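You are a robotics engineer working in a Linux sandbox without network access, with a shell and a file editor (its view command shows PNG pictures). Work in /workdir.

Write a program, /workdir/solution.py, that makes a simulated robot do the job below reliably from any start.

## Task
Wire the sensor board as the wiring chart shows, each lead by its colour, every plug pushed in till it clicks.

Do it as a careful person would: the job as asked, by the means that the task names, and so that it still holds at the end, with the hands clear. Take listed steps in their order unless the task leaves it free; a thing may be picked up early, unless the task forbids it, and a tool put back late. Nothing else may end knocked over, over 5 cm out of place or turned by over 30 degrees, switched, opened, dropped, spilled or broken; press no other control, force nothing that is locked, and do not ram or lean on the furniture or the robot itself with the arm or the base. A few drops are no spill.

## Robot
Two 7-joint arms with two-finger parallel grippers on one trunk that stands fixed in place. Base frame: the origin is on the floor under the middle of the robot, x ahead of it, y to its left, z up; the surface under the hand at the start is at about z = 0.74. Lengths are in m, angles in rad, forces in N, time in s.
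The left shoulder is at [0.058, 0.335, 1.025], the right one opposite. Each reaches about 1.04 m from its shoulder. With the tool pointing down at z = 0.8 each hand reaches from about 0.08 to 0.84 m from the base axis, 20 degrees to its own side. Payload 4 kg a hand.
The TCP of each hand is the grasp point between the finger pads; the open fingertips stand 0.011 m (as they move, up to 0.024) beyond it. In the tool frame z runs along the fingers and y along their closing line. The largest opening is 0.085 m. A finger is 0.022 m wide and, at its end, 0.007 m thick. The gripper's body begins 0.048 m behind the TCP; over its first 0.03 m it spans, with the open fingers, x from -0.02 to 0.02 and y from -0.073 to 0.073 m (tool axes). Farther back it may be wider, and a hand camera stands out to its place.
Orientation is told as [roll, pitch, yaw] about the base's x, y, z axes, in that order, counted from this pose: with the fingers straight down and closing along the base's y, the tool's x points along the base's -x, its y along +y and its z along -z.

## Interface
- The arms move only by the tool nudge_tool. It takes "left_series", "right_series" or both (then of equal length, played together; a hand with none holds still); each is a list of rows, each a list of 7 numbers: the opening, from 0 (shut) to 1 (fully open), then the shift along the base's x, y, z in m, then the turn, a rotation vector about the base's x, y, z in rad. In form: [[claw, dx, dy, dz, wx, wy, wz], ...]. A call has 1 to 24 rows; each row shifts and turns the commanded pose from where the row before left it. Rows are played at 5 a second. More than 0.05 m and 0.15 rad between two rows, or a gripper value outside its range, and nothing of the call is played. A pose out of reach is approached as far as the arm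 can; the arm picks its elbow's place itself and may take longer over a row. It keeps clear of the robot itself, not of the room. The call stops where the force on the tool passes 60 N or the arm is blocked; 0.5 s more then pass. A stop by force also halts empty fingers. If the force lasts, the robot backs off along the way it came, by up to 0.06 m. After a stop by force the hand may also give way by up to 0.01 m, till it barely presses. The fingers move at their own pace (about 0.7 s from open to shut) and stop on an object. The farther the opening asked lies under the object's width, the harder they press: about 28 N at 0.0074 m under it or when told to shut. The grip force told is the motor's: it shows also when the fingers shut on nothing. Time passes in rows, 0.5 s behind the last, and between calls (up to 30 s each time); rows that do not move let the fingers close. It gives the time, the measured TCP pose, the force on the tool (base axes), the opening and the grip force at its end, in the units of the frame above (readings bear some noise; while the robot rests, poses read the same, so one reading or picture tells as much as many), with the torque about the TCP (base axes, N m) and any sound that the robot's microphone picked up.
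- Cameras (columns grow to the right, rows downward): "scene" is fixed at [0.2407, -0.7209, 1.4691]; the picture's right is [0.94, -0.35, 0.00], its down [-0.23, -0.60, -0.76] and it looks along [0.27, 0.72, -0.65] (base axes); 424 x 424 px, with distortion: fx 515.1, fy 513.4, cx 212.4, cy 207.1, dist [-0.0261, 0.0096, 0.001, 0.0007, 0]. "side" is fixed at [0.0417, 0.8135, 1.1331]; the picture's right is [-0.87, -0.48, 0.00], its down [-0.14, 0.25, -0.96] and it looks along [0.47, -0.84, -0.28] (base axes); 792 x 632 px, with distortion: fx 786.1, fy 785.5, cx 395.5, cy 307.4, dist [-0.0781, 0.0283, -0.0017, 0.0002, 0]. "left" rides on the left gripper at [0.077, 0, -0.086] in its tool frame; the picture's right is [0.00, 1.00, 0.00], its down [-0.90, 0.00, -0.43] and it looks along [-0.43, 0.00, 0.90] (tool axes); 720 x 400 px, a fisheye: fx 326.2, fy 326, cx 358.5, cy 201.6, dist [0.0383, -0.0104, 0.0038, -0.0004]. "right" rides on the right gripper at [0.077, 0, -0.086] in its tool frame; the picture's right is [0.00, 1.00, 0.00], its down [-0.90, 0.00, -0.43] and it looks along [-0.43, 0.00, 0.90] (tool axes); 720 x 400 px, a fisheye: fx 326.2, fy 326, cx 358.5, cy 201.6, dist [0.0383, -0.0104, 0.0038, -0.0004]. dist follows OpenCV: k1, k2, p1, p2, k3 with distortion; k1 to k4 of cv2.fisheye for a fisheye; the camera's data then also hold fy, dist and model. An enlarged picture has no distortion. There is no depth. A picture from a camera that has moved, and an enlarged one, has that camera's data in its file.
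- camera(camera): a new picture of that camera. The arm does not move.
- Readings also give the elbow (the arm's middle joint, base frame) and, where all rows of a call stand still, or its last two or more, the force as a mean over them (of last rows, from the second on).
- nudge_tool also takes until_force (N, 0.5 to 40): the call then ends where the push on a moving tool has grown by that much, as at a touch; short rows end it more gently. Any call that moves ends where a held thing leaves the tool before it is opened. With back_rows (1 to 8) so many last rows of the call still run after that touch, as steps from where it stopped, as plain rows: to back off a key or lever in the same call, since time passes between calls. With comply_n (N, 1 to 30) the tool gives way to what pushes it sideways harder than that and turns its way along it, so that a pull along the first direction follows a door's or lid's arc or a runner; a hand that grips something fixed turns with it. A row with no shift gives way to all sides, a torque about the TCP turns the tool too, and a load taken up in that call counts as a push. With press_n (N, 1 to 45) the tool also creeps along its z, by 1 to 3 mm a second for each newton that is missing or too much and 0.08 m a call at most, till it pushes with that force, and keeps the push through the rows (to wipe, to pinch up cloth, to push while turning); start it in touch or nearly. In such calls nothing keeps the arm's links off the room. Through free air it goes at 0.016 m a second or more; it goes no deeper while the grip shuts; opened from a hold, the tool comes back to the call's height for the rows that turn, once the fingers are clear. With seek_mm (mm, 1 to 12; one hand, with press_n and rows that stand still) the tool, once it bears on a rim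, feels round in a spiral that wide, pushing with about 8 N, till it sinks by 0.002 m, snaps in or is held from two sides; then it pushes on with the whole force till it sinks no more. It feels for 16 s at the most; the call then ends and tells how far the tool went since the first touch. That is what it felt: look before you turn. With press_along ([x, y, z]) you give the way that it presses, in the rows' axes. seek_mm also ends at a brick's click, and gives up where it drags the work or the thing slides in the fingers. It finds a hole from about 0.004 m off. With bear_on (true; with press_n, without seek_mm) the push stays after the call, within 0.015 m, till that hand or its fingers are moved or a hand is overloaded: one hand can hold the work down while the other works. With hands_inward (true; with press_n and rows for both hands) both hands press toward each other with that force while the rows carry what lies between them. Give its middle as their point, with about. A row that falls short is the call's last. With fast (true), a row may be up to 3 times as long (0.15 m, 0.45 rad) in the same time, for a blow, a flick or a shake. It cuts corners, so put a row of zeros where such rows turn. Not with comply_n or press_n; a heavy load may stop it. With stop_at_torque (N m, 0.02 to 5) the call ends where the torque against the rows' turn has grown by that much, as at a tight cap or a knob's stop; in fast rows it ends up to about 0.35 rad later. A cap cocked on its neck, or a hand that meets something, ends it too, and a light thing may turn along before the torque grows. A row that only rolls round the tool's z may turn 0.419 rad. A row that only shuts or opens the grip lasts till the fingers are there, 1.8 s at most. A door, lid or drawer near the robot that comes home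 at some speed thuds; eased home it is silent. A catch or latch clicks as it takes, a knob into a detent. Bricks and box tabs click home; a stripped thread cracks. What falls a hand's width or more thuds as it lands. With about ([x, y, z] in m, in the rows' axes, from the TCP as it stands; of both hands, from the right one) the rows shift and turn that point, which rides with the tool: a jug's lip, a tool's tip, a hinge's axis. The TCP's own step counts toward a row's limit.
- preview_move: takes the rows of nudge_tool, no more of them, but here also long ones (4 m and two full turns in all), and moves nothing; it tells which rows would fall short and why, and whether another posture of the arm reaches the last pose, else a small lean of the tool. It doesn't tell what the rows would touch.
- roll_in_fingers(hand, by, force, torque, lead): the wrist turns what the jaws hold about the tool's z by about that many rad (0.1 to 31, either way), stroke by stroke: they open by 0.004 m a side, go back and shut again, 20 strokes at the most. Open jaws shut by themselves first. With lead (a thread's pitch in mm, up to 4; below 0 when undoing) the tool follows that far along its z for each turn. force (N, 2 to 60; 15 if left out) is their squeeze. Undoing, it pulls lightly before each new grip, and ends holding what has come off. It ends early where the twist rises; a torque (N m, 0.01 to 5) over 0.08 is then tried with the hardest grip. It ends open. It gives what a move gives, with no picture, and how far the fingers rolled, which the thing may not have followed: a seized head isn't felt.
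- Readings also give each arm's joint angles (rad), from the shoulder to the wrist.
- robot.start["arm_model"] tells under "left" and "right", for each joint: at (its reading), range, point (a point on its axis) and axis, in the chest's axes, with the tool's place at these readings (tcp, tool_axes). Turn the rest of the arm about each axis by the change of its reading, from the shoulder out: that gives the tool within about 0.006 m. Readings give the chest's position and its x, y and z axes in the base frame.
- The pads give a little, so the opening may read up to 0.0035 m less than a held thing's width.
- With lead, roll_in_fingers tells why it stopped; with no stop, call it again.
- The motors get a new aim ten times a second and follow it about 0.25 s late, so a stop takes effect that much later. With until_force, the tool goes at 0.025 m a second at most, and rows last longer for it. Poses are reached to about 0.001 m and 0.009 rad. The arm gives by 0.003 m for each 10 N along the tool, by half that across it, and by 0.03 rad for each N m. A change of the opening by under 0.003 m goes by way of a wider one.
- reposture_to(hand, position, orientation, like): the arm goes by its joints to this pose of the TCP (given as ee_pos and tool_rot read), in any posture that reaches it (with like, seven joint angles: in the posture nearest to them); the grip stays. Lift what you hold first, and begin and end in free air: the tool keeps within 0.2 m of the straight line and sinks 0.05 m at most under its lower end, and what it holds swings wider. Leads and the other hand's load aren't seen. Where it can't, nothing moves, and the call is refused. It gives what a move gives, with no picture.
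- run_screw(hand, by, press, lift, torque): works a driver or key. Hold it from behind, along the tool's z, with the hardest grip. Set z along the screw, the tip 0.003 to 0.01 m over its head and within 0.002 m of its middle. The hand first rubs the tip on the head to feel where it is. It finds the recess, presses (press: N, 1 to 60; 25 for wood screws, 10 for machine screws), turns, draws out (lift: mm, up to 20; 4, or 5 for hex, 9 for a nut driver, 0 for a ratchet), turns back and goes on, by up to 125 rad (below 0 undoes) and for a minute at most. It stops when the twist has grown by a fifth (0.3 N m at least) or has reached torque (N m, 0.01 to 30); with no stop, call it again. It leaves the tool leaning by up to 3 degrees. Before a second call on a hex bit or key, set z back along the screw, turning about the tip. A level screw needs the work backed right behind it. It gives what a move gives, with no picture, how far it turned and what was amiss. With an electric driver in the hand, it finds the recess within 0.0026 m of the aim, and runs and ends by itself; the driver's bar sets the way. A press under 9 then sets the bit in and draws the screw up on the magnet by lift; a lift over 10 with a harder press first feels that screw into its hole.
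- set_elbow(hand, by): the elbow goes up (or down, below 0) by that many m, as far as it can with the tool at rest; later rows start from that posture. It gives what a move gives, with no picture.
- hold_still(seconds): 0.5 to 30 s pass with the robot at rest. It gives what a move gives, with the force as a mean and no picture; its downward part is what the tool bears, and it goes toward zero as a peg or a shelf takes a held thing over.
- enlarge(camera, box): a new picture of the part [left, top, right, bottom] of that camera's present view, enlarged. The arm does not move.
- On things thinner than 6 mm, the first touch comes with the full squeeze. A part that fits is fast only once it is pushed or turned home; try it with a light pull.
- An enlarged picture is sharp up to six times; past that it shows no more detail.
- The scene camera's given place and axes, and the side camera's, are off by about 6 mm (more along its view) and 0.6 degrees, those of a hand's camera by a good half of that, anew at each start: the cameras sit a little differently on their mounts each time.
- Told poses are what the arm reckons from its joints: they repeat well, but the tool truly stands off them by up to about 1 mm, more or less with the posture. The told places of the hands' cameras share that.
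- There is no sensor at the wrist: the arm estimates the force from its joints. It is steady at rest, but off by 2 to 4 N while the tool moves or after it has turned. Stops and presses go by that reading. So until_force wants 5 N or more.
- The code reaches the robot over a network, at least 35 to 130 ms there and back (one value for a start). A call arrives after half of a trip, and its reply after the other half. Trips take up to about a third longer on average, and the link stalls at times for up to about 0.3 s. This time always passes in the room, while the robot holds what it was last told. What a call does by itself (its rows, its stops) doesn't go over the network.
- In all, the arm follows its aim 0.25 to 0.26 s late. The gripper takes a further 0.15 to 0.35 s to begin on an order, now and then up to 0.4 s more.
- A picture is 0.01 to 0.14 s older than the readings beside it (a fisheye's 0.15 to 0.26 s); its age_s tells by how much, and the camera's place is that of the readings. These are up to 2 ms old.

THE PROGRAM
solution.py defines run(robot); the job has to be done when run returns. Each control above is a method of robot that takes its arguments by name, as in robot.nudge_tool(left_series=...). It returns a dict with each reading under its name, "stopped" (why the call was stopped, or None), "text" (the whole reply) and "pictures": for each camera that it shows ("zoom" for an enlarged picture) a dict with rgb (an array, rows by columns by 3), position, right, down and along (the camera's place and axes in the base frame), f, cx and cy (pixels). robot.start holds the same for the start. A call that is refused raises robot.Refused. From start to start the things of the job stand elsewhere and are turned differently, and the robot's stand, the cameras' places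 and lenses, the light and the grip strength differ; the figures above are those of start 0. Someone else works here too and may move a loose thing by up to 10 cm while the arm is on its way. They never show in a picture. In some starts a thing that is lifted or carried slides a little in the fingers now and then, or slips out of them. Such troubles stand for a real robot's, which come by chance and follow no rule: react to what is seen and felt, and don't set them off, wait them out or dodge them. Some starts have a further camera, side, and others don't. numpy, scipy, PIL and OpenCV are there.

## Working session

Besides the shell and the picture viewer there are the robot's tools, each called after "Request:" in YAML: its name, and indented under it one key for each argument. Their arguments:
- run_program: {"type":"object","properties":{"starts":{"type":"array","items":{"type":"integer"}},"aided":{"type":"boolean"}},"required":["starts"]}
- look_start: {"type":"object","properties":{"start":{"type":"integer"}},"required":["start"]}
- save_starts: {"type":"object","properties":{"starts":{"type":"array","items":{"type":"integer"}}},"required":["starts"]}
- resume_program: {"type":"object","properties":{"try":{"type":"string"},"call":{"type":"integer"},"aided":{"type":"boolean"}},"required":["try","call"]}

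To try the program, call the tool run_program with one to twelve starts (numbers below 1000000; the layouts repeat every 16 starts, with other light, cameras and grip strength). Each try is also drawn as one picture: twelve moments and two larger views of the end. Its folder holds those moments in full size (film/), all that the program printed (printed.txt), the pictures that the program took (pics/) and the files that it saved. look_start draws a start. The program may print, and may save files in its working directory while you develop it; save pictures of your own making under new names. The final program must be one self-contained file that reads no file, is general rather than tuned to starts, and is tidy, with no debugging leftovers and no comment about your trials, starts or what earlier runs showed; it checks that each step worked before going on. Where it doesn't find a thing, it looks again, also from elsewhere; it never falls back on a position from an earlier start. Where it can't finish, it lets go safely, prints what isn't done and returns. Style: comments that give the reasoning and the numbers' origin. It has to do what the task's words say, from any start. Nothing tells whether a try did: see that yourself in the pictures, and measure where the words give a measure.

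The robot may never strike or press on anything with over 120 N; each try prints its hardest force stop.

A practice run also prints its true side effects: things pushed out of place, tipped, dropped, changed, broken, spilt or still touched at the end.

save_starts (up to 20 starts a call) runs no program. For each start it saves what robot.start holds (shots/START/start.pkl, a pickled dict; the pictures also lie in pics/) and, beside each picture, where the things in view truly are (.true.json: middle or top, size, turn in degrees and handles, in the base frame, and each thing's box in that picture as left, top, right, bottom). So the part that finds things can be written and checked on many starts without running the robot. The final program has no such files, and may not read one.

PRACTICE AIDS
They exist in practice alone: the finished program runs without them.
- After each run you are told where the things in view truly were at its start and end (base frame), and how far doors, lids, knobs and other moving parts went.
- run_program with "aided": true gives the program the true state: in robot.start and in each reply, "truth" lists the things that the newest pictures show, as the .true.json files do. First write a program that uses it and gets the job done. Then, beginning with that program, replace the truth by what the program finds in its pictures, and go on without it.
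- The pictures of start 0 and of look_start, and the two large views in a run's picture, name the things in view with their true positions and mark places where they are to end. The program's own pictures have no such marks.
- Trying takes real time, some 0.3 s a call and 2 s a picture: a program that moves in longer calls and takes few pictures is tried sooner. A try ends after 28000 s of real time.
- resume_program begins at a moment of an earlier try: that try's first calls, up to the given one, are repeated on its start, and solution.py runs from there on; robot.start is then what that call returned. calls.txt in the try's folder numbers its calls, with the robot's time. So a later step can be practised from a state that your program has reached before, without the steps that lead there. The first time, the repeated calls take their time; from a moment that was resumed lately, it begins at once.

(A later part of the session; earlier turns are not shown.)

```bash
cd /workdir && cat src/e_table.py src/f_arms.py src/g_grip.py
```

```text
# ---------------------------------------------------------------- the table

def cable_points(view, hue, area):
    """Points some 4 mm apart on the middle line of one lead in the rectified
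    area (1 mm a pixel), and the line's direction at each."""
    sigma = 2.5
    mask = view.sample(view.mask(hue), area)
    rr, rc, cc = (sigma ** 2 * ndimage.gaussian_filter(mask, sigma, order=o) for o in ((2, 0), (1, 1), (0, 2)))
    # The curvature across a well seen cable is 0.48; a quarter of that will do.
    ridge = (np.hypot(2 * rc, cc - rr) - rr - cc) / 2
    angle = np.arctan2(*(cv2.GaussianBlur(part, (0, 0), 3.0) for part in (2 * rc, cc - rr))) / 2
    rows, columns = np.nonzero(ridge > 0.12)
    pixels, angle = np.c_[columns, rows], angle[rows, columns]
    across = np.c_[-np.sin(angle), np.cos(angle)]
    crest = np.flatnonzero(np.all([ridge[rows, columns] >= sample_pixels(ridge, pixels + s * across) for s in (-1, 1)], 0))
    kept = crest[np.unique(pixels[crest] // 4, axis=0, return_index=True)[1]]
    sides = unit([area[0, 1] - area[0, 0], area[1, 0] - area[0, 0]])
    return area[rows[kept], columns[kept]], np.c_[np.cos(angle[kept]), np.sin(angle[kept])] @ sides


def follow(points, axes, start):
    """Along the cable from the point nearest the start: the points reached, the
    way there and the direction onward. Only a straight line bridges a gap, such
    as that under another lead, so it does not jump to the strand alongside."""
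    apart = points[None] - points[:, None]
    length = np.linalg.norm(apart, axis=2)
    in_line = np.abs(np.einsum("ijk,ik->ij", apart, axes)) / np.maximum(length, 1e-9)
    joined = (length < 0.04) & (np.minimum(in_line, in_line.T) > np.where(length < 0.009, 0.5, 0.9))
    first = np.linalg.norm(points - start, axis=1).argmin()
    way, before = dijkstra(length * joined, indices=first, return_predecessors=True)
    reached = before >= 0
    onward = np.sign(np.sum((points - points[before * reached]) * axes, 1))[:, None] * axes
    return points[reached], way[reached] + np.linalg.norm(points[first] - start), onward[reached]


def spine(plug):
    return plug.tip - np.arange(0.002, PLUG_LENGTH, 0.004)[:, None] * plug.axis


def handle_on(plug, at):
    return Handle(plug.tip - at * plug.axis, plug.axis, PLUG_RADIUS, at)


def opening_for(handle):
    """3.5 mm a side for a plug, which is measured to 1 mm; 5 mm for a wavy cable."""
    return 0.022 if handle.radius == PLUG_RADIUS else 0.0145


def on_table(view, points):
    """The table reads about 1 and its shadows 0.6; the floor is far darker."""
    return view.sample(view.light, points) > 0.5


def shows_seated(view, board, lead, socket):
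    """Whether the lead's colour stands before the socket, where body and boot should be."""
    points = socket - np.linspace(0.02, 0.036, 9)[:, None] * board.inward
    return view.sample(cv2.dilate(view.mask(lead.hue), disc(3)), points).mean() > 0.5


class Table:
    """What a picture from over each half of the table shows of the leads."""

    def __init__(self, views, board, leads):
        self.views, self.board, self.leads = views, board, leads
        # From the rail's edge to beyond the table's, and 0.2 m past the rail's ends.
        self.area = sheet(board.point(0.42, 0.65, CABLE_Z), -board.left, board.inward, 1.3, 0.405, 0.001)
        self.plugs = {lead: self._loose_plugs(lead) for lead in leads}

    def _aside(self, view, points):
        return np.abs(self.board.leftward(points) - self.board.leftward(view.origin))

    def view_of(self, point):
        return min(self.views, key=lambda view: self._aside(view, point))

    def _loose_plugs(self, lead):
        found = []
        for view in self.views:
            # Beyond 50 degrees to the side a plug is too distorted to tell.
            columns = self._aside(view, self.area[0]) < 1.2 * (view.origin[2] - TABLE_Z)
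            for plug in find_plugs(view, lead.hue, self.area[:, columns]):
                # One that hangs over the edge has the floor round it.
                if on_table(view, square(body_of(plug), 0.025)).mean() > 0.4:
                    found.append((plug.score - 0.3 * self._aside(view, plug.tip), plug))
        kept = []
        for _, plug in sorted(found, key=lambda f: -f[0]):
            if all(np.linalg.norm(body_of(plug) - body_of(p)) > 0.014 for p in kept):
                kept.append(plug)
        return kept[:2]

    def clutter(self, lead, handle, view=None):
        """The area of other things where the fingers come down and close, in
        units of what may be grain or doubt: over 1 the place is taken."""
        view = view or self.view_of(handle.point)
        axes, outer = frame(heading(yaw_of(handle.axis))), opening_for(handle) / 2 + FINGER_THICKNESS
        for plug in (p for plugs in self.plugs.values() for p in plugs):
            if handle.radius == PLUG_RADIUS and np.linalg.norm(spine(plug) - handle.point, axis=1).min() < 0.01:
                continue
            # Up at another plug's height the finger is some 3 mm thicker.
            along, aside, _ = np.abs((spine(plug)[:-3] - handle.point) @ axes.T).T
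            if np.any((along < FINGER_HALF_WIDTH + PLUG_RADIUS) & (aside < outer + 0.003 + PLUG_RADIUS)):
                return 10.0
        along = np.arange(-FINGER_HALF_WIDTH - 0.001, FINGER_HALF_WIDTH + 0.0015, 0.001)
        aside = np.arange(-outer - 0.001, outer + 0.0015, 0.001)
        foot = np.r_[handle.point[:2], 0.0] + grid(along, aside) @ axes[:2]
        points = foot + np.array([CABLE_Z, TABLE_Z + 0.009])[:, None, None] * UP
        # The lead's own colour counts only where the handle itself cannot be what is seen.
        distance = np.linalg.norm(handle.point - view.origin)
        beside = np.abs(unit(np.cross(points - view.origin, handle.axis)) @ (handle.point - view.origin))
        apart = beside > max(handle.radius, 0.004) + 0.0015 + 0.005 * distance
        taken = [view.sample(view.mask(each.hue), points) * (apart if each is lead else 1) for each in self.leads]
        return np.sum(np.max(taken, (0, 1)) > 0.5) / (40 * distance)

    def room(self, points):
        """How far these points are from any lead and from the table's edge."""
        area = self.area[::2, ::2]
        free = [on_table(view, area) & (view.sample(view.saturation, area) < 0.25) for view in self.views]
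        nearer = self._aside(self.views[0], area) < self._aside(self.views[1], area)
        distance = 0.002 * ndimage.distance_transform_edt(np.where(nearer, *free))
        return sample_pixels(distance, (points - area[0, 0]) @ np.array([-self.board.left, self.board.inward]).T / 0.002)

    def handles(self, lead, plug, anchor):
        """Where to take hold to move this plug, and where its tip is. A plug that
        is not seen (None) is taken to lie on beyond the cable's far end."""
        middle = body_of(plug) if plug else self._middle(lead)
        view = self.view_of(middle)
        points, axes = cable_points(view, lead.hue, self.area)
        for each in self.plugs[lead]:
            clear = np.linalg.norm(points[:, None] - spine(each), axis=2).min(1) > 0.009
            points, axes = points[clear], axes[clear]
        handles = [handle_on(plug, at) for at in (0.033, 0.025, 0.017, 0.04)] if plug else []
        if len(points) < 5:
            return handles, middle
        if plug:
            points, way, onward = follow(points, axes, plug.tip - (PLUG_LENGTH + 0.005) * plug.axis)
            slack, toward, end = way + PLUG_LENGTH + 0.005, -onward, plug.tip
        else:
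            known = [p.tip - PLUG_LENGTH * p.axis for p in self.plugs[lead]]
            start = anchor if anchor is not None else (known + [points[self.board.front(points).argmin()]])[0]
            points, way, toward = follow(points, axes, view.on_plane(view.project(start), CABLE_Z * UP, UP))
            if len(points) == 0:
                return handles, middle
            slack = max(CABLE_LENGTH, way.max()) - way + PLUG_LENGTH
            end = points[way.argmax()] + slack.min() * toward[way.argmax()]
        # The pads stay behind the boot, and on the table.
        good = (slack > PLUG_LENGTH + FINGER_HALF_WIDTH) & (self.board.front(points) > 0.03)
        good &= np.array([on_table(view, square(point, 0.015)).mean() > 0.7 for point in points], bool)
        return handles + [Handle(p, a, CABLE_RADIUS, s) for p, a, s in zip(points[good], toward[good], slack[good])], end

    def _middle(self, lead):
        weight = sum(view.sample(view.mask(lead.hue), self.area[::3, ::3]) for view in self.views) + 1e-9
        return np.average(self.area[::3, ::3].reshape(-1, 3), 0, weight.ravel())

# ---------------------------------------------------------------- arms

# With the wrist as it starts, its last joint is at its limit when the hand
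# faces the board. The flipped wrist (joints 5 and 7 half a turn on, joint 6
# mirrored, elbow outward) leaves nearly half a turn free each way. The flip is
# made with the hand tilted almost into line with the forearm, where it is short.
FLIP_PLACE = np.array([0.47, 0.33, 1.05])
FLIP_TILT = 0.8
FLIPPED = [-1.7, 0.42, -2.07, 2.31, -1.83, -0.57, -1.27]
PARK_PLACE = np.array([0.32, 0.56, 1.1])
SHOULDER = np.array([0.058, 0.335, 1.025])
WRIST_BEHIND_TCP = 0.31


def mirrored(point, hand):
    return point * [1, SIDE[hand], 1]


def tool_rot(yaw, tilt=0.0, roll=0.0):
    """The hand faces yaw, with its camera behind; tilt swings the fingers forward."""
    return Rotation.from_euler("ZXY", [yaw, roll, -tilt]).as_matrix() @ TOOL_DOWN


def tool_angles(hand, rot):
    """Yaw, tilt and roll. Yaw is counted so that no turn passes the wrist's
    stop, which lies where the hand faces its own elbow."""
    yaw, roll, pitch = Rotation.from_matrix(rot @ TOOL_DOWN).as_euler("ZXY")
    forearm = -0.7 * SIDE[hand]
    return np.array([forearm + wrap(yaw - forearm), -pitch, roll])


def strain_at(hand, wrist, yaw):
    """0 for an easy pose, 1 to 2 near the arm's limits, more beyond them. From
    shoulder to wrist the two links allow 0.24 to 0.735 m; the hand can face up
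    to 2.9 rad away from its arm's bearing."""
    arm = wrist - mirrored(SHOULDER, hand)
    length = np.linalg.norm(arm, axis=-1)
    twist = np.abs(wrap(yaw - np.arctan2(arm[..., 1], arm[..., 0])))
    return (12 * excess(length - 0.64) + 300 * excess(length - 0.72)
            + 12 * excess(0.33 - length) + 1.5 * excess(twist - 2.3))


def strain(hand, pose):
    tcp, rot = pose
    return strain_at(hand, tcp - WRIST_BEHIND_TCP * rot[:, 2], tool_angles(hand, rot)[0])


def other(hand):
    return HANDS[1 - HANDS.index(hand)]


def raised(pose, by):
    return pose[0] + by * UP, pose[1]


def camera_pose(place, rot):
    return place - rot @ CAMERA_IN_TOOL, rot


class Arms:
    """Moves by poses, (TCP, rotation), and pictures with corrected cameras."""

    def __init__(self, robot):
        self.robot = robot
        self.state = robot.start
        self.opening = {hand: MAX_OPENING for hand in HANDS}
        self.grey, self.offset = {}, {}
        self.sounds = []

    def pose(self, hand):
        rot = Rotation.from_euler("xyz", self.state[hand + "_tool_rot"]).as_matrix() @ TOOL_DOWN
        return np.array(self.state[hand + "_ee_pos"]), rot

    def width(self, hand):
        return self.state[hand + "_opening"]

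    def heard(self, *sounds):
        """Whether one of these sounds came since it was last asked for."""
        matches = [line for line in self.sounds if any(sound in line for sound in sounds)]
        self.sounds = [line for line in self.sounds if line not in matches]
        return bool(matches)

    def _note(self, reply):
        self.sounds += [line for line in reply["text"].splitlines() if line.startswith("heard")]
        return reply

    def _rows(self, hand, poses, step, turn):
        rows, (tcp, rot) = [], self.pose(hand)
        for goal, goal_rot in poses:
            start, end = tool_angles(hand, rot), tool_angles(hand, goal_rot)
            count = int(max(np.linalg.norm(goal - tcp) / step, np.abs(end - start).sum() / turn)) + 1
            shift = (goal - tcp) / count
            for angles in np.linspace(start, end, count + 1)[1:]:
                after = tool_rot(*angles)
                rows.append([self.opening[hand] / MAX_OPENING, *map(float, shift),
                             *map(float, Rotation.from_matrix(after @ rot.T).as_rotvec())])
                rot = after
            tcp = goal
        return rows

    def play(self, hand, rows, **options):
        self.state = self._note(self.robot.nudge_tool(**{hand + "_series": rows}, **options))

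    def move(self, hand, *poses, opening=None, step=0.045, turn=0.145, settle=False):
        """Through the poses in straight lines. A picture is up to 0.26 s older than
        its readings and the arm lags as much, so settle waits two rows more."""
        if opening is not None:
            self.opening[hand] = opening
        rows = self._rows(hand, poses, step, turn) + [self._still(hand)] * (2 if settle else 0)
        for first in range(0, len(rows), 24):
            self.play(hand, rows[first:first + 24])
            if self.state["stopped"]:
                raise Setback(f"the {hand} hand was stopped: {self.state['stopped']}")
        (tcp, rot), (goal, goal_rot) = self.pose(hand), poses[-1]
        if np.linalg.norm(tcp - goal) > 0.006 or Rotation.from_matrix(rot @ goal_rot.T).magnitude() > 0.06:
            raise Setback(f"the {hand} hand fell short of its goal")

    def _still(self, hand):
        return [self.opening[hand] / MAX_OPENING] + [0.0] * 6

    def feel(self, hand, shift, force, step=0.004):
        """A slow straight move that ends when the push has grown by that force."""
        tcp, rot = self.pose(hand)
        self.play(hand, self._rows(hand, [(tcp + shift, rot)], step, 1.0), until_force=force)
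        return bool(self.state["stopped"])

    def grip(self, hand, opening):
        self.opening[hand] = opening
        self.play(hand, [self._still(hand)] * 2)

    def can_reach(self, hand, *poses):
        try:
            reply = self.robot.preview_move(**{hand + "_series": self._rows(hand, poses, 1.0, 1.5)})
        except self.robot.Refused:
            return False
        return "would fall short" not in reply["text"]

    def flip(self, hand):
        """Into the flipped posture, unless shoulder and wrist are still in it."""
        for further in (0.0, 0.1, -0.1):
            joints = self.state[hand + "_joint angles"]
            if joints[1] > 0 > joints[5]:
                return
            self.move(hand, (mirrored(FLIP_PLACE, hand), tool_rot(0.0, FLIP_TILT + further)))
            try:
                self.state = self.robot.reposture_to(hand=hand, position=self.state[hand + "_ee_pos"],
                                                     orientation=self.state[hand + "_tool_rot"], like=FLIPPED)
            except self.robot.Refused as refusal:
                print(f"The {hand} wrist did not flip: {refusal}.")

    def park(self, hand):
        park = mirrored(PARK_PLACE, hand)
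        if np.linalg.norm(self.pose(hand)[0] - park) > 0.02:
            self.move(hand, (park, tool_rot(0.0)), opening=MAX_OPENING)

    def calibrate(self, hand, picture):
        self.grey[hand] = table_grey(picture)
        self.offset[hand], quality = camera_offset(View(picture, self.grey[hand]), *self.pose(hand), self.width(hand))
        # Pads that are found score 0.7 or more, on any background.
        return quality > 0.62

    def view(self, hand, picture):
        return View(picture, self.grey[hand], self.pose(hand)[1] @ self.offset[hand])

    def look(self, hand):
        return self.view(hand, self.robot.camera(camera=hand)["pictures"][hand])

    def zoom(self, hand, point, size):
        """An enlarged picture, size pixels of the fisheye's wide, round a point."""
        tcp, rot = self.pose(hand)
        first = self.robot.start["pictures"][hand]
        first_rot = Rotation.from_euler("xyz", self.robot.start[hand + "_tool_rot"]).as_matrix() @ TOOL_DOWN
        # Carry the point back to where the camera stood for its first picture.
        local = (point - tcp) @ rot - self.offset[hand]
        pixel = View(first, self.grey[hand]).project(self.robot.start[hand + "_ee_pos"] + first_rot @ local)
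        left, top = np.clip(pixel - size / 2, 0, np.array(first["rgb"].shape[1::-1]) - size).astype(int).tolist()
        reply = self.robot.enlarge(camera=hand, box=[left, top, left + size, top + size])
        return self.view(hand, reply["pictures"]["zoom"])



# ---------------------------------------------------------------- grips

# The fingers lean forward by 11 degrees: that keeps the gripper's body 9 mm or
# more off the devices and the beacon's lamp when the plug is home.
TILT = 0.19
# With nearly shut fingers the tips end 23.5 mm beyond the TCP.
FINGERTIP = 0.0235
# The pads' middle takes the plug on its coloured body, this far behind the tip.
GRIPS_AT = (0.034, 0.031, 0.038)
# Openings that pass a plug by 2.5 mm a side, and that just hold it without a squeeze.
NARROW, CAGE = 0.02, 0.0155
# The board's outline as (top, how far it stands out): rail, faces, parts on top.
BOARD_STEPS = ((TABLE_Z + 0.015, 0.015), (TABLE_Z + 0.095, 0.0), (TABLE_Z + 0.175, -0.012))


def hand_outline(opening):
    """Points of the gripper in its tool frame. Fingers and links are given as
    sections (z, half size in x, half size in y), as seen in pictures of it."""
    half = opening / 2
    sections = np.array([(-0.085, 0.02, 0.05), (-0.06, 0.02, 0.0615 + 0.28 * half), (-0.035, 0.02, 0.046 + 0.6 * half),
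                         (-0.012, 0.014, half + 0.029), (0.0155, FINGER_HALF_WIDTH, half + 0.013),
                         (FINGERTIP, FINGER_HALF_WIDTH, half + FINGER_THICKNESS)])
    fingers = grid(np.linspace(-1, 1, 5), np.linspace(-1, 1, 11), np.r_[sections[:, 0], np.arange(-0.08, 0.02, 0.005)])
    for column in (0, 1):
        fingers[:, column] *= np.interp(fingers[:, 2], sections[:, 0], sections[:, column + 1])
    body = [0.044 * heading(turn) + z * UP for turn in np.arange(0, 6.28, 0.26) for z in (-0.085, -0.12, -0.16)]
    return np.vstack([fingers, body, grid((0.06, 0.08, 0.1), (-0.017, 0.0, 0.017), (-0.075, -0.095, -0.115))])


def grip_pose(handle, tilt=0.0, roll=0.0, opening=0.0, gap=0.0):
    """The pads' middle line runs through the handle, and the lowest corner of
    the fingertips ends gap over the table."""
    rot = tool_rot(yaw_of(handle.axis), tilt, roll)
    lowest = np.abs(rot[2]) @ [FINGER_HALF_WIDTH, opening / 2 + FINGER_THICKNESS, FINGERTIP]
    return handle.point + (TABLE_Z + gap + lowest - handle.point[2]) / rot[2, 2] * rot[:, 2], rot


def plug_grip(handle):
    """The grip for plugging in. A nose that points up adds to the hand's tilt."""
    return grip_pose(handle, TILT + excess(handle.axis[2]), gap=0.0012)


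def pinch(handle, facing):
    """The grip for shifting, with the hand facing the plug's tip (1) or away from
    it (-1). For a cable the fingertips go right down to the table."""
    return grip_pose(handle._replace(axis=facing * handle.axis), gap=0.001 * (handle.radius == PLUG_RADIUS))


def plug_at(handle):
    return Plug(handle.point + handle.slack * handle.axis, handle.axis, 1.0)


def into_tool(plug, pose):
    tcp, rot = pose
    return Plug((plug.tip - tcp) @ rot, plug.axis @ rot, plug.score)


def out_of_tool(held, pose):
    tcp, rot = pose
    return Plug(tcp + rot @ held.tip, rot @ held.axis, held.score)


def holding_pose(held, tip, yaw, roll=0.0):
    """The pose that puts the held plug level, facing yaw, with its tip there."""
    rot = tool_rot(yaw, TILT, roll)
    rot = Rotation.align_vectors([heading(yaw)], [rot @ held.axis])[0].as_matrix() @ rot
    return tip - rot @ held.tip, rot


def clearance(board, seated, pose, opening):
    """How far a hand that comes straight down to this pose stays off the board
    and off the plugs in the seated sockets."""
    tcp, rot = pose
    points = tcp + hand_outline(opening) @ rot.T
    front, left, z = board.front(points), board.leftward(points), points[:, 2]
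    gaps = [np.where(z < top, front - out, 1.0) for top, out in BOARD_STEPS]
    for socket in seated:
        beside = np.maximum(np.abs(left - board.leftward(socket)) - PLUG_RADIUS, front - PLUG_LENGTH + SEATED_DEPTH)
        gaps.append(np.where(z < SOCKET_Z + PLUG_RADIUS + 0.003, beside, 1.0))
    return np.min(gaps)


def way_in(board, seated, handle):
    """The poses that bring the fingers round a lying plug, last the grip, and
    the plug's handle by then; or None. The knuckles need 70 mm beside a plug.
    Nearer the board the hand leans away from it, slides the plug out between
    loose fingers, and then stands up straight."""
    if clearance(board, seated, plug_grip(handle), opening_for(handle)) > 0.004:
        return [plug_grip(handle)], handle
    left = frame(handle.axis)[1]
    side = np.sign(left @ board.inward)
    # Beyond a lean of 0.5 the upper finger no longer gets behind the plug.
    for roll in side * np.arange(0.1, 0.51, 0.05):
        down = grip_pose(handle, 0.0, roll, NARROW, 0.0005)
        if clearance(board, seated, down, NARROW) > 0.002:
            for slide in np.arange(0.005, 0.1, 0.005):
                moved = handle._replace(point=handle.point - side * slide * left)
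                poses = [grip_pose(h, 0.0, roll, CAGE, 0.0005) for h in (handle, moved)] + [plug_grip(moved)]
                if all(clearance(board, seated, pose, CAGE) > 0.006 for pose in poses[1:]):
                    return [down] + poses, moved
    return None
```

```bash
cd /workdir && cat src/d_plug.py src/h_survey.py dev/hook.py dev/tr.py dev/pics.py dev/off.py; dev/build.sh dev; ls runs | tail -30
```

```text
# ---------------------------------------------------------------- plugs

def plug_template():
    """Patches of a lying plug as (distance from the tip, sideways) and their
    weights: body, boot, then collar and flanks, which lack the colour."""
    patches = ((np.linspace(0.026, 0.041, 6), (-0.005, -0.002, 0.002, 0.005), 0.6),
               (np.linspace(0.046, 0.062, 6), (-0.001, 0.001), 0.25),
               (np.linspace(0.012, 0.018, 3), (-0.004, 0, 0.004), -0.3),
               (np.linspace(0.026, 0.041, 4), (-0.0115, 0.0115), -0.25),
               (np.linspace(0.051, 0.058, 3), (-0.0075, 0.0075), -0.15))
    points = [grid(along, across) for along, across, _ in patches]
    return np.vstack(points), np.concatenate([np.full(len(p), w / len(p)) for p, (_, _, w) in zip(points, patches)])


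def find_plugs(view, hue, area, z=LYING_Z):
    """Loose plugs of one colour on the rectified area (1 mm a pixel), best first.
    The body is three times as thick as the cable; the dark nose gives the sense."""
    area = area + (z - area[0, 0, 2]) * UP
    mask = view.mask(hue)
    thick = cv2.filter2D(view.sample(mask, area), -1, disc(13) / disc(13).sum())
    peaks = np.argwhere((thick == ndimage.maximum_filter(thick, 13)) & (thick > 0.55))
    peaks = sorted(peaks, key=lambda p: -thick[tuple(p)])
    template, weights = plug_template()
    nose = grid(np.linspace(0.002, 0.008, 4), (-0.002, 0, 0.002))
    dark = np.clip((0.7 - view.value) / 0.25, 0, 1) * (1 - mask)
    poses = grid(np.radians(np.arange(0, 360, 6)), np.arange(0.024, 0.043, 0.002), np.arange(-0.003, 0.0031, 0.0015))
    axis = np.c_[np.cos(poses[:, 0]), np.sin(poses[:, 0]), np.zeros(len(poses))]
    left = np.cross(UP, axis)
    found, tried = [], []
    for peak in peaks:
        middle = area[tuple(peak)]
        if len(tried) == 12 or any(np.linalg.norm(middle - t) < 0.008 for t in tried):
            continue
        tried.append(middle)
        tips = middle + poses[:, 1:2] * axis + poses[:, 2:] * left

        def seen(image, patch):
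            return view.sample(image, tips[:, None] - patch[:, :1] * axis[:, None] + patch[:, 1:] * left[:, None])

        score = seen(mask, template) @ weights + 0.3 * seen(dark, nose).mean(1)
        best = score.argmax()
        found.append(Plug(tips[best], axis[best], score[best] / 1.15))
    plugs = []
    for plug in sorted(found, key=lambda p: -p.score):
        if plug.score > 0.62 and all(np.linalg.norm(body_of(plug) - body_of(p)) > 0.012 for p in plugs):
            plugs.append(plug)
    return plugs


def body_of(plug):
    return plug.tip - BODY_AT * plug.axis


def outline(view, tip, axis):
    """The coloured part's outline as this camera sees it: points in the plug's
    frame, and their outward normals in the picture."""
    turn = np.linspace(0, 2 * np.pi, 48, endpoint=False)
    stations = PLUG_PROFILE + ((PLUG_LENGTH, CABLE_RADIUS + 0.0003), (0.07, CABLE_RADIUS + 0.0003))
    rings = [np.c_[np.full(48, -s), r * np.cos(turn), r * np.sin(turn)] for s, r in stations]
    pieces = []
    for ring_pair in list(zip(rings[:3], rings[1:4])) + [rings[4:]]:
        local = np.vstack(ring_pair)
        pixels = view.project(tip + local @ frame(axis)).astype(np.float32)
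        hull = cv2.convexHull(pixels, returnPoints=False).ravel()
        pieces.append((local[hull], pixels[hull]))
    points, normals = [], []
    for index, (local, pixels) in enumerate(pieces[:3]):
        others = [p for i, (_, p) in enumerate(pieces) if i != index]
        for a in range(len(local)):
            edge = pixels[a] - pixels[a - 1]
            normal = np.array([edge[1], -edge[0]]) / max(np.linalg.norm(edge), 1e-6)
            normal *= np.sign(normal @ (pixels[a] - pixels.mean(0)))
            count = max(1, round(np.linalg.norm(local[a] - local[a - 1]) / 0.001))
            for share in (np.arange(count) + 0.5) / count:
                beyond = tuple(map(float, pixels[a - 1] + share * edge + 0.3 * normal))
                if all(cv2.pointPolygonTest(other, beyond, False) < 0 for other in others):
                    points.append(local[a - 1] + share * (local[a] - local[a - 1]))
                    normals.append(normal)
    return np.array(points), np.array(normals)


def fit_plug(view, hue, guess, slack, start=None, search=0.004, half_width=1.0):
    """The pose whose outline meets the colour's edges in an enlarged picture
    taken from behind. slack is the guess's doubt: along, sideways, up, yaw and
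    pitch; the search begins that many (start) off it. Edges more than half_width
    beside the axis are left out. The score is the share of the outline that
    found its edge."""
    tint = cv2.GaussianBlur(view.tint(hue), (0, 0), 1.0)
    axes, middle = frame(guess.axis), body_of(guess)
    per_metre = view.focal[0] / np.linalg.norm(middle - view.origin)
    # A sixth unknown is how far the colour bleeds over its edge: 0.06 mm or so.
    slack = np.r_[slack, 0.00007]

    def pose(x):
        axis = heading(x[3], x[4]) @ axes
        return middle + x[:3] @ axes + BODY_AT * axis, axis

    def seen(x, local):
        tip, axis = pose(x)
        return view.project(tip + local @ frame(axis))

    x, score = np.zeros(6) if start is None else np.r_[start, 0.0], 0.0
    for reach in (search, 0.6 * search, 0.0015, 0.001, 0.0007):
        local, normals = outline(view, *pose(x))
        keep = np.abs(local[:, 1]) < half_width
        local, normals = local[keep], normals[keep]
        pixels = seen(x, local)
        steps = np.linspace(-1, 1, 41) * reach * per_metre
        line = pixels[:, None] + steps[:, None] * normals[:, None]
        gap = max(1.5, 0.2 * reach * per_metre) * normals[:, None]
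        drop = sample_pixels(tint, line - gap) - sample_pixels(tint, line + gap)
        # Near the strongest drop the response is flat, so take its middle.
        near = np.abs(steps - steps[drop.argmax(1)][:, None]) <= np.linalg.norm(gap[0])
        weight = np.clip(drop - 0.6 * drop.max(1, keepdims=True), 1e-9, None) * near
        edge = (weight @ steps) / weight.sum(1)
        sure = np.clip(drop.max(1) / 0.2 - 0.25, 0, 1)

        def misses(x):
            return (np.sum((seen(x, local) - pixels) * normals, 1) - edge) / per_metre + 0.00006 + x[5]

        # Neighbouring points err together, so each counts as if 0.5 mm in doubt.
        x = x + slack * least_squares(lambda d: np.r_[sure * misses(x + slack * d) / 0.0005, x / slack + d],
                                      np.zeros(6), loss="soft_l1", f_scale=0.6, max_nfev=20).x
        score = np.mean((sure > 0.5) & (np.abs(misses(x)) < 0.0005))
    return Plug(*pose(x), score)


def fit_lying_plug(view, hue, guess):
    """The plug that lies within 35 mm of the guess, or None."""
    near = [p for p in find_plugs(view, hue, square(body_of(guess), 0.04)) if p.axis @ guess.axis > 0.8]
    if not near:
        return None
    rough = min(near, key=lambda p: np.linalg.norm(body_of(p) - body_of(guess)))
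    plug = fit_plug(view, hue, rough, (0.005, 0.004, 0.002, 0.2, 0.06))
    if plug.score < 0.55:
        return None
    # Height and pitch are in doubt by 0.8 mm and 0.025 rad; a plug within three
    # times that of lying flat does lie flat.
    if abs(body_of(plug)[2] - LYING_Z) < 0.0025 and abs(plug.axis[2]) < 0.075:
        axis = heading(yaw_of(plug.axis))
        body = view.on_plane(view.project(body_of(plug)), LYING_Z * UP, UP)
        return Plug(body + BODY_AT * axis, axis, plug.score)
    return plug


def fit_held_plug(view, hue, guess):
    """As fit_plug, for a plug between the pads. They fix it sideways, but it may
    have slid along itself or tipped, so the best overlap is searched first. The
    pads mirror the colour, so the edges next to them are left out."""
    inside = grid(np.linspace(0.024, 0.042, 7), (-0.005, 0, 0.005), (0.005,))
    inside = np.vstack([inside, grid(np.linspace(0.047, 0.054, 4), (-0.002, 0.002), (0.0,))])
    outside = np.vstack([grid((0.013, 0.016, 0.019), (-0.003, 0, 0.003), (0.007,)),
                         grid((0.053, 0.056, 0.059), (-0.0056, 0.0056), (0.0,))])
    mask, axes = view.mask(hue), frame(guess.axis)

    def overlap(slide, pitch):
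        axis = heading(0.0, pitch) @ axes
        tip = body_of(guess) + slide * guess.axis + BODY_AT * axis
        filled, spilled = (view.sample(mask, tip + (p * [-1, 1, 1]) @ frame(axis)).mean() for p in (inside, outside))
        return filled - 0.7 * spilled - 0.1 * abs(pitch) - 2 * abs(slide)

    slide, pitch = max(grid(np.arange(-0.02, 0.0201, 0.001), np.arange(-0.6, 0.61, 0.1)), key=lambda x: overlap(*x))
    return fit_plug(view, hue, guess, (0.003, 0.0005, 0.001, 0.02, 0.06), [slide, 0, 0, 0, pitch], 0.0025, 0.0058)


# ---------------------------------------------------------------- the survey

def look_at_face(arms, hand, board, left, front=0.19, height=0.17):
    """The camera looks down on the sockets at about 45 degrees, clear of the fingers."""
    arms.park(other(hand))
    place = board.point(front, left, SOCKET_Z + height)
    arms.move(hand, camera_pose(place, tool_rot(board.yaw, 0.42)), opening=MAX_OPENING, settle=True)


class Survey:
    """Finds the board and its sockets, and reads from the chart what joins what."""

    def __init__(self, arms):
        self.arms = arms
        self.board = None
        self.leads = []
        self.sockets = {}

    def prepare(self):
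        arms = self.arms
        start = arms.robot.start["pictures"]
        good = {hand: arms.calibrate(hand, start[hand]) for hand in HANDS}
        blocks = [find_block(arms.view(hand, start[hand])) for hand in HANDS]
        for hand in HANDS:
            if not good[hand]:
                arms.move(hand, (mirrored(FLIP_PLACE, hand), tool_rot(0.0)), settle=True)
                if not arms.calibrate(hand, arms.robot.camera(camera=hand)["pictures"][hand]):
                    raise GiveUp(f"the {hand} camera does not show its fingers clearly")
            arms.flip(hand)
        return [b for b in blocks if b is not None]

    def find_ports(self, guesses):
        arms = self.arms
        for attempt in range(4):
            if attempt >= len(guesses):
                hand = HANDS[attempt % 2]
                arms.park(other(hand))
                arms.move(hand, (mirrored(np.array([0.46, 0.08, 1.08]), hand), tool_rot(0.0, 0.15)), settle=True)
                guess = find_block(arms.look(hand))
            else:
                guess = guesses[attempt]
            if guess is None:
                continue
            # The yellow patch's middle lies some 15 mm behind the front face.
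            board = Board(guess - [0.015, 0, 0], 0.0)
            hand = HANDS[(int(guess[1] < 0) + attempt) % 2]
            look_at_face(arms, hand, board, 0.0)
            view = arms.look(hand)
            ports = pick_ports(sockets_in_view(view, board, 0.0, 0.16, 0.045))
            if ports is not None:
                board = Board.through(ports, ports.mean(0))
                ports = pick_ports(sockets_in_view(view, board, 0.0, 0.11, 0.008))
            if ports is not None:
                self.board = Board.through(ports, ports.mean(0))
                return ports, hand
        raise GiveUp("the junction block's ports were not found")

    def find_chart(self, hand, first):
        arms, board = self.arms, self.board
        places = [(0.0, 0.16, 1.2), (-0.12, 0.18, 1.22), (0.12, 0.18, 1.22), (0.0, 0.22, 1.22), (0.0, 0.1, 1.15)]
        for left, front, z in places[first:] + places[:first]:
            arms.park(other(hand))
            pose = camera_pose(board.point(front, left, z), tool_rot(board.yaw, 0.72))
            if arms.can_reach(hand, pose):
                arms.move(hand, pose, settle=True)
                rows = read_chart(arms.zoom(hand, board.point(-CHART_BEHIND, left, CHART_Z), 400), board)
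                if rows:
                    return rows
            hand = other(hand)
        raise GiveUp("the wiring chart could not be read")

    def find_devices(self, first_hand, front, height):
        """The devices' sockets and labels; each hand looks along its side of the rail."""
        arms, board = self.arms, self.board
        sockets, labels = [], []
        for hand in (first_hand, other(first_hand)):
            # The rail carries devices from 0.15 to 0.42 m on both sides of the block.
            left = 0.29 * SIDE[hand]
            look_at_face(arms, hand, board, left, front, height)
            view = arms.zoom(hand, board.point(0, left, SOCKET_Z + 0.01), 390)
            for socket in sockets_in_view(view, board, left, 0.16, 0.012):
                label = read_label(view, board, socket)
                if label is not None:
                    sockets.append(socket)
                    labels.append(label)
        return sockets, labels

    def make(self):
        ports, hand = self.find_ports(self.prepare())
        for attempt, (front, height) in enumerate(((0.2, 0.17), (0.2, 0.21), (0.17, 0.18))):
            rows = self.find_chart(hand, attempt)
            devices, labels = self.find_devices(hand, front, height)
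            order = match_names([name for _, _, name in rows], labels)
            if order is not None:
                break
        else:
            raise GiveUp("the devices on the chart were not all found on the rail")
        # The whole row of sockets gives the board's direction better than the block.
        board = self.board = Board.through(np.vstack([ports, devices]), ports.mean(0))
        for (port, hue, _), device in zip(rows, order):
            # The ports are numbered from the left, as printed on the block.
            ends = {f"port {port + 1}": ports[port], f"the device for port {port + 1}": devices[device]}
            self.sockets.update({name: board.point(0, board.leftward(p), SOCKET_Z) for name, p in ends.items()})
            self.leads.append(Lead(f"lead {port + 1}", hue, tuple(ends)))
            print(f"Chart: the lead of hue {hue:.0f} joins port {port + 1} to the device "
                  f"{board.leftward(devices[device]):+.3f} m left of the block.")


# ==== DEV HOOK (not in the final file) ====
import time as _t, pickle as _pk, traceback as _tb
_LOG=[]; _N=[0]; _OUT=open('trace.txt','w'); _T0=_t.time()
def _f(x):
    if isinstance(x,Plug): return f"Plug(tip {np.round(x.tip,4).tolist()} yaw {np.degrees(yaw_of(x.axis)):.0f} pitch {np.degrees(np.arcsin(x.axis[2])):.1f} sc {x.score:.2f})"
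    if isinstance(x,Handle): return f'H({np.round(x.point[:2],3).tolist()} yaw {np.degrees(yaw_of(x.axis)):.0f} s {x.slack:.3f})'
    if isinstance(x,Lead): return x.name
    if isinstance(x,View): return 'V'
    if isinstance(x,np.ndarray): return str(np.round(x,4).tolist()) if x.size<20 else f'arr{x.shape}'
    if isinstance(x,(list,tuple)): return '['+', '.join(_f(y) for y in x)+']'
    if isinstance(x,dict): return '{'+', '.join(_f(k)+': '+_f(v) for k,v in x.items())+'}'
    if isinstance(x,(float,np.floating)): return f'{x:.4g}'
    return str(x)[:60]
def _w(*a): print(*a,file=_OUT,flush=True)
class _Spy:
    def __init__(s,r): s._r=r; s.start=r.start; s.Refused=r.Refused; _LOG.append(('start',{},s._strip(r.start)))
    def _strip(s,rep):
        return {k:({c:{a:b for a,b in p.items() if a!='rgb'} for c,p in v.items()} if k=='pictures' else v) for k,v in rep.items()}
    def __getattr__(s,name):
        def call(**kw):
            try: rep=getattr(s._r,name)(**kw)
            except s.Refused as e:
                _N[0]+=1; _w(_N[0],name,'REFUSED',e); raise
            _N[0]+=1; _LOG.append((name,kw,s._strip(rep)))
            h=kw.get('hand') or kw.get('camera') or ('left' if 'left_series' in kw else 'right')
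            ex=[l[:150] for l in rep['text'].split('\n') if not l.startswith(('time','left_','right_','chest','taken')) and 'joints allow' not in l and 'its own' not in l]
            if h+'_ee_pos' in rep:
                _w(_N[0],name[:5],h[0],f"t{rep['time']:.0f}",rep[h+'_ee_pos'],np.round(rep[h+'_tool_rot'],2).tolist(),'F',rep[h+'_ft_force'],'op',rep[h+'_opening'],'q',np.round(rep[h+'_joint angles'],1).tolist(),*ex)
            else: _w(_N[0],name[:7],h[0],*ex)
            return rep
        return call
def _trace(owner,name,args=True):
    fn=getattr(owner,name) if not isinstance(owner,dict) else owner[name]
    def g(*a,**k):
        r=fn(*a,**k)
        _w('   >',name,_f([x for x in a if isinstance(x,(str,Lead))]) if args else '','=',_f(r)[:900]); return r
    if isinstance(owner,dict): owner[name]=g
    else: setattr(owner,name,g)
def _pre(name):
    fn=getattr(Job,name)
    def g(self,*a,**k):
        _w('##',name,_f([x for x in a if not callable(x)])[:200]); return fn(self,*a,**k)
    setattr(Job,name,g)
for _n in ('plug_in','shift','squeeze','lay_down','recover','check_seated'): _pre(_n)
for _n in ('camera_offset','fit_lying_plug','fit_held_plug','match_names','pick_ports'): _trace(globals(),_n,False)
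_lo=Job.look_over
def _look(self):
    _lo(self); b=self.board
    _w('   > table',' | '.join(l.name[-1]+': '+' '.join(f'{b.front(body_of(p))*1000:.0f}/{b.leftward(body_of(p))*1000:.0f}/{np.degrees(yaw_of(p.axis)):.0f}' for p in ps) for l,ps in self.table.plugs.items() if ps))
    _pk.dump(dict(middle=b.middle,yaw=b.yaw,leads=[tuple(l) for l in self.leads],sockets=self.sockets),open('job.pkl','wb'))
Job.look_over=_look
_cl=Job.clearest
def _clear(self,lead,handles,view):
    _w('   > clutter',[round(float(self.table.clutter(lead,h,view)),2) for h in handles[:6]]); return _cl(self,lead,handles,view)
Job.clearest=_clear
_fs=find_sockets
def find_sockets(view,board,around,hw,hh):
    r=_fs(view,board,around,hw,hh); _w('   > sockets',[(round(float(board.leftward(p)-board.leftward(around))*1000,1),round(float(p[2]-around[2])*1000,1),round(float(s),2)) for p,s in r]); return r
_print=print
def print(*a,**k):
    if 'file' not in k:
        _w('PRINT',*a); t=str(a[0])
        if t.startswith('Chart'): return
        if 'clicked' in t: _print(t[5]+('p' if 'into port' in t else 'd'),end=' '); return
        if 'shifted' in t: _print(t[5]+'~'+t.split()[6],end=' '); return
        if t.startswith('Setback'): _print(f'[{_N[0]}'+t[8:].replace('the ','').replace('stopped','')[:58]+']',end=' '); return
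    _print(*a,**k)
_run=run
def run(robot):
    try: _run(_Spy(robot))
    except Exception: _print(_tb.format_exc()); _w(_tb.format_exc())
    finally:
        _pk.dump(_LOG,open('log.pkl','wb')); _print('real s',round(_t.time()-_T0))
import sys,re,glob
f=glob.glob(f'/workdir/runs/{sys.argv[1]}*')[0]
a,b=(int(x) for x in sys.argv[2:4]) if len(sys.argv)>3 else (0,10**6)
full=len(sys.argv)>4; n=0
for l in open(f+'/trace.txt'):
    m=re.match(r'(\d+) ',l)
    if m: n=int(m.group(1))
    if not a<=n<=b: continue
    l=l.rstrip()
    if not full: l=re.sub(r' q \[[^\]]*\]','',l)
    l=l.replace('the force on the tool changed by as much as was asked','FORCE').replace('; the commanded pose','|').split('|')[0]
    l=l.replace('Plug(tip ','P(').replace(', ',',').replace('pitch 0.0 ','').replace(',0.7475]',']').replace('0.','.')
    if 'preview' in l and 'every row' in l or 'feasible' in l and 'True' in l: continue
    print(l[:420])
# pics.py run call... : montage of the pictures taken at these trace call numbers
import sys; sys.path.insert(0,'/workdir/dev')
from off import *
import subprocess
r=Run(sys.argv[1]); cols,w=sys.argv[2:4]
# trace numbers count refused calls too; log does not
nums=[int(l.split()[0]) for l in open(r.f+'/trace.txt') if l[0].isdigit() and l.split()[0].isdigit() and 'REFUSED' not in l]
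m={nums[n-1]:f for n,h,f,_ in r.shots}
fs=[m[int(a)] for a in sys.argv[4:]]
print([f[-12:] for f in fs])
subprocess.run(['python3','/workdir/dev/m.py','/workdir/tmp/m.png',cols,w]+fs)
"""offline access to a run: views with corrected cameras"""
import sys, pickle, glob, numpy as np, cv2, json
sys.path[:0]=['/workdir/dev','/workdir/tmp']
from lib import loadpic, rpy
import sol as S
class Run:
    def __init__(s,folder):
        s.f=sorted(glob.glob(f'/workdir/runs/{folder}'+('' if folder.endswith('/') else '*')))[0].rstrip('/'); s.log=pickle.load(open(s.f+'/log.pkl','rb'))
        st=s.log[0][2]; s.grey={}; s.off={}
        for h in S.HANDS:
            p=loadpic(f'{s.f}/pics/000_{h}.png'); s.grey[h]=S.table_grey(p)
            s.off[h],q=S.camera_offset(S.View(p,s.grey[h]),np.array(st[h+'_ee_pos']),rpy(st[h+'_tool_rot']),st[h+'_opening'])
        files=[x for x in sorted(glob.glob(s.f+'/pics/*.png')) if '/000_' not in x]
        pos={x:np.array(json.load(open(x[:-3]+'json'))['position']) for x in files}
        s.shots=[]; state=st; used=set()
        for n,(name,kw,rep) in enumerate(s.log):
            if 'left_ee_pos' in rep: state=rep
            if name in('camera','enlarge'):
                p=list(rep['pictures'].values())[0]; key=list(rep['pictures'])[0]
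                c=[x for x in files if x not in used and x.endswith(key+'.png') and np.abs(pos[x]-p['position']).max()<2e-4]
                if c: used.add(c[0]); s.shots.append((n,kw['camera'],c[0],state))
    def pose(s,i):
        n,h,f,st=s.shots[i]; return np.array(st[h+'_ee_pos']),rpy(st[h+'_tool_rot'])
    def view(s,i):
        n,h,f,st=s.shots[i]
        return S.View(loadpic(f),s.grey[h],s.pose(i)[1]@s.off[h])
    def find(s,num):
        return [i for i,x in enumerate(s.shots) if x[2].split('/')[-1].startswith(f'{num:03d}_')][0]
    def v(s,num): return s.view(s.find(num))
002_start0
003_start0
004_start0
006_start0
007_start0
007_start10
007_start7
008_start0
009_start0
010_start1
010_start2
010_start3
010_start4
010_start5
010_start6
010_start8
010_start9
011_start11
011_start12
011_start13
011_start14
011_start15
011_start16
011_start23
011_start26
012_start0
```

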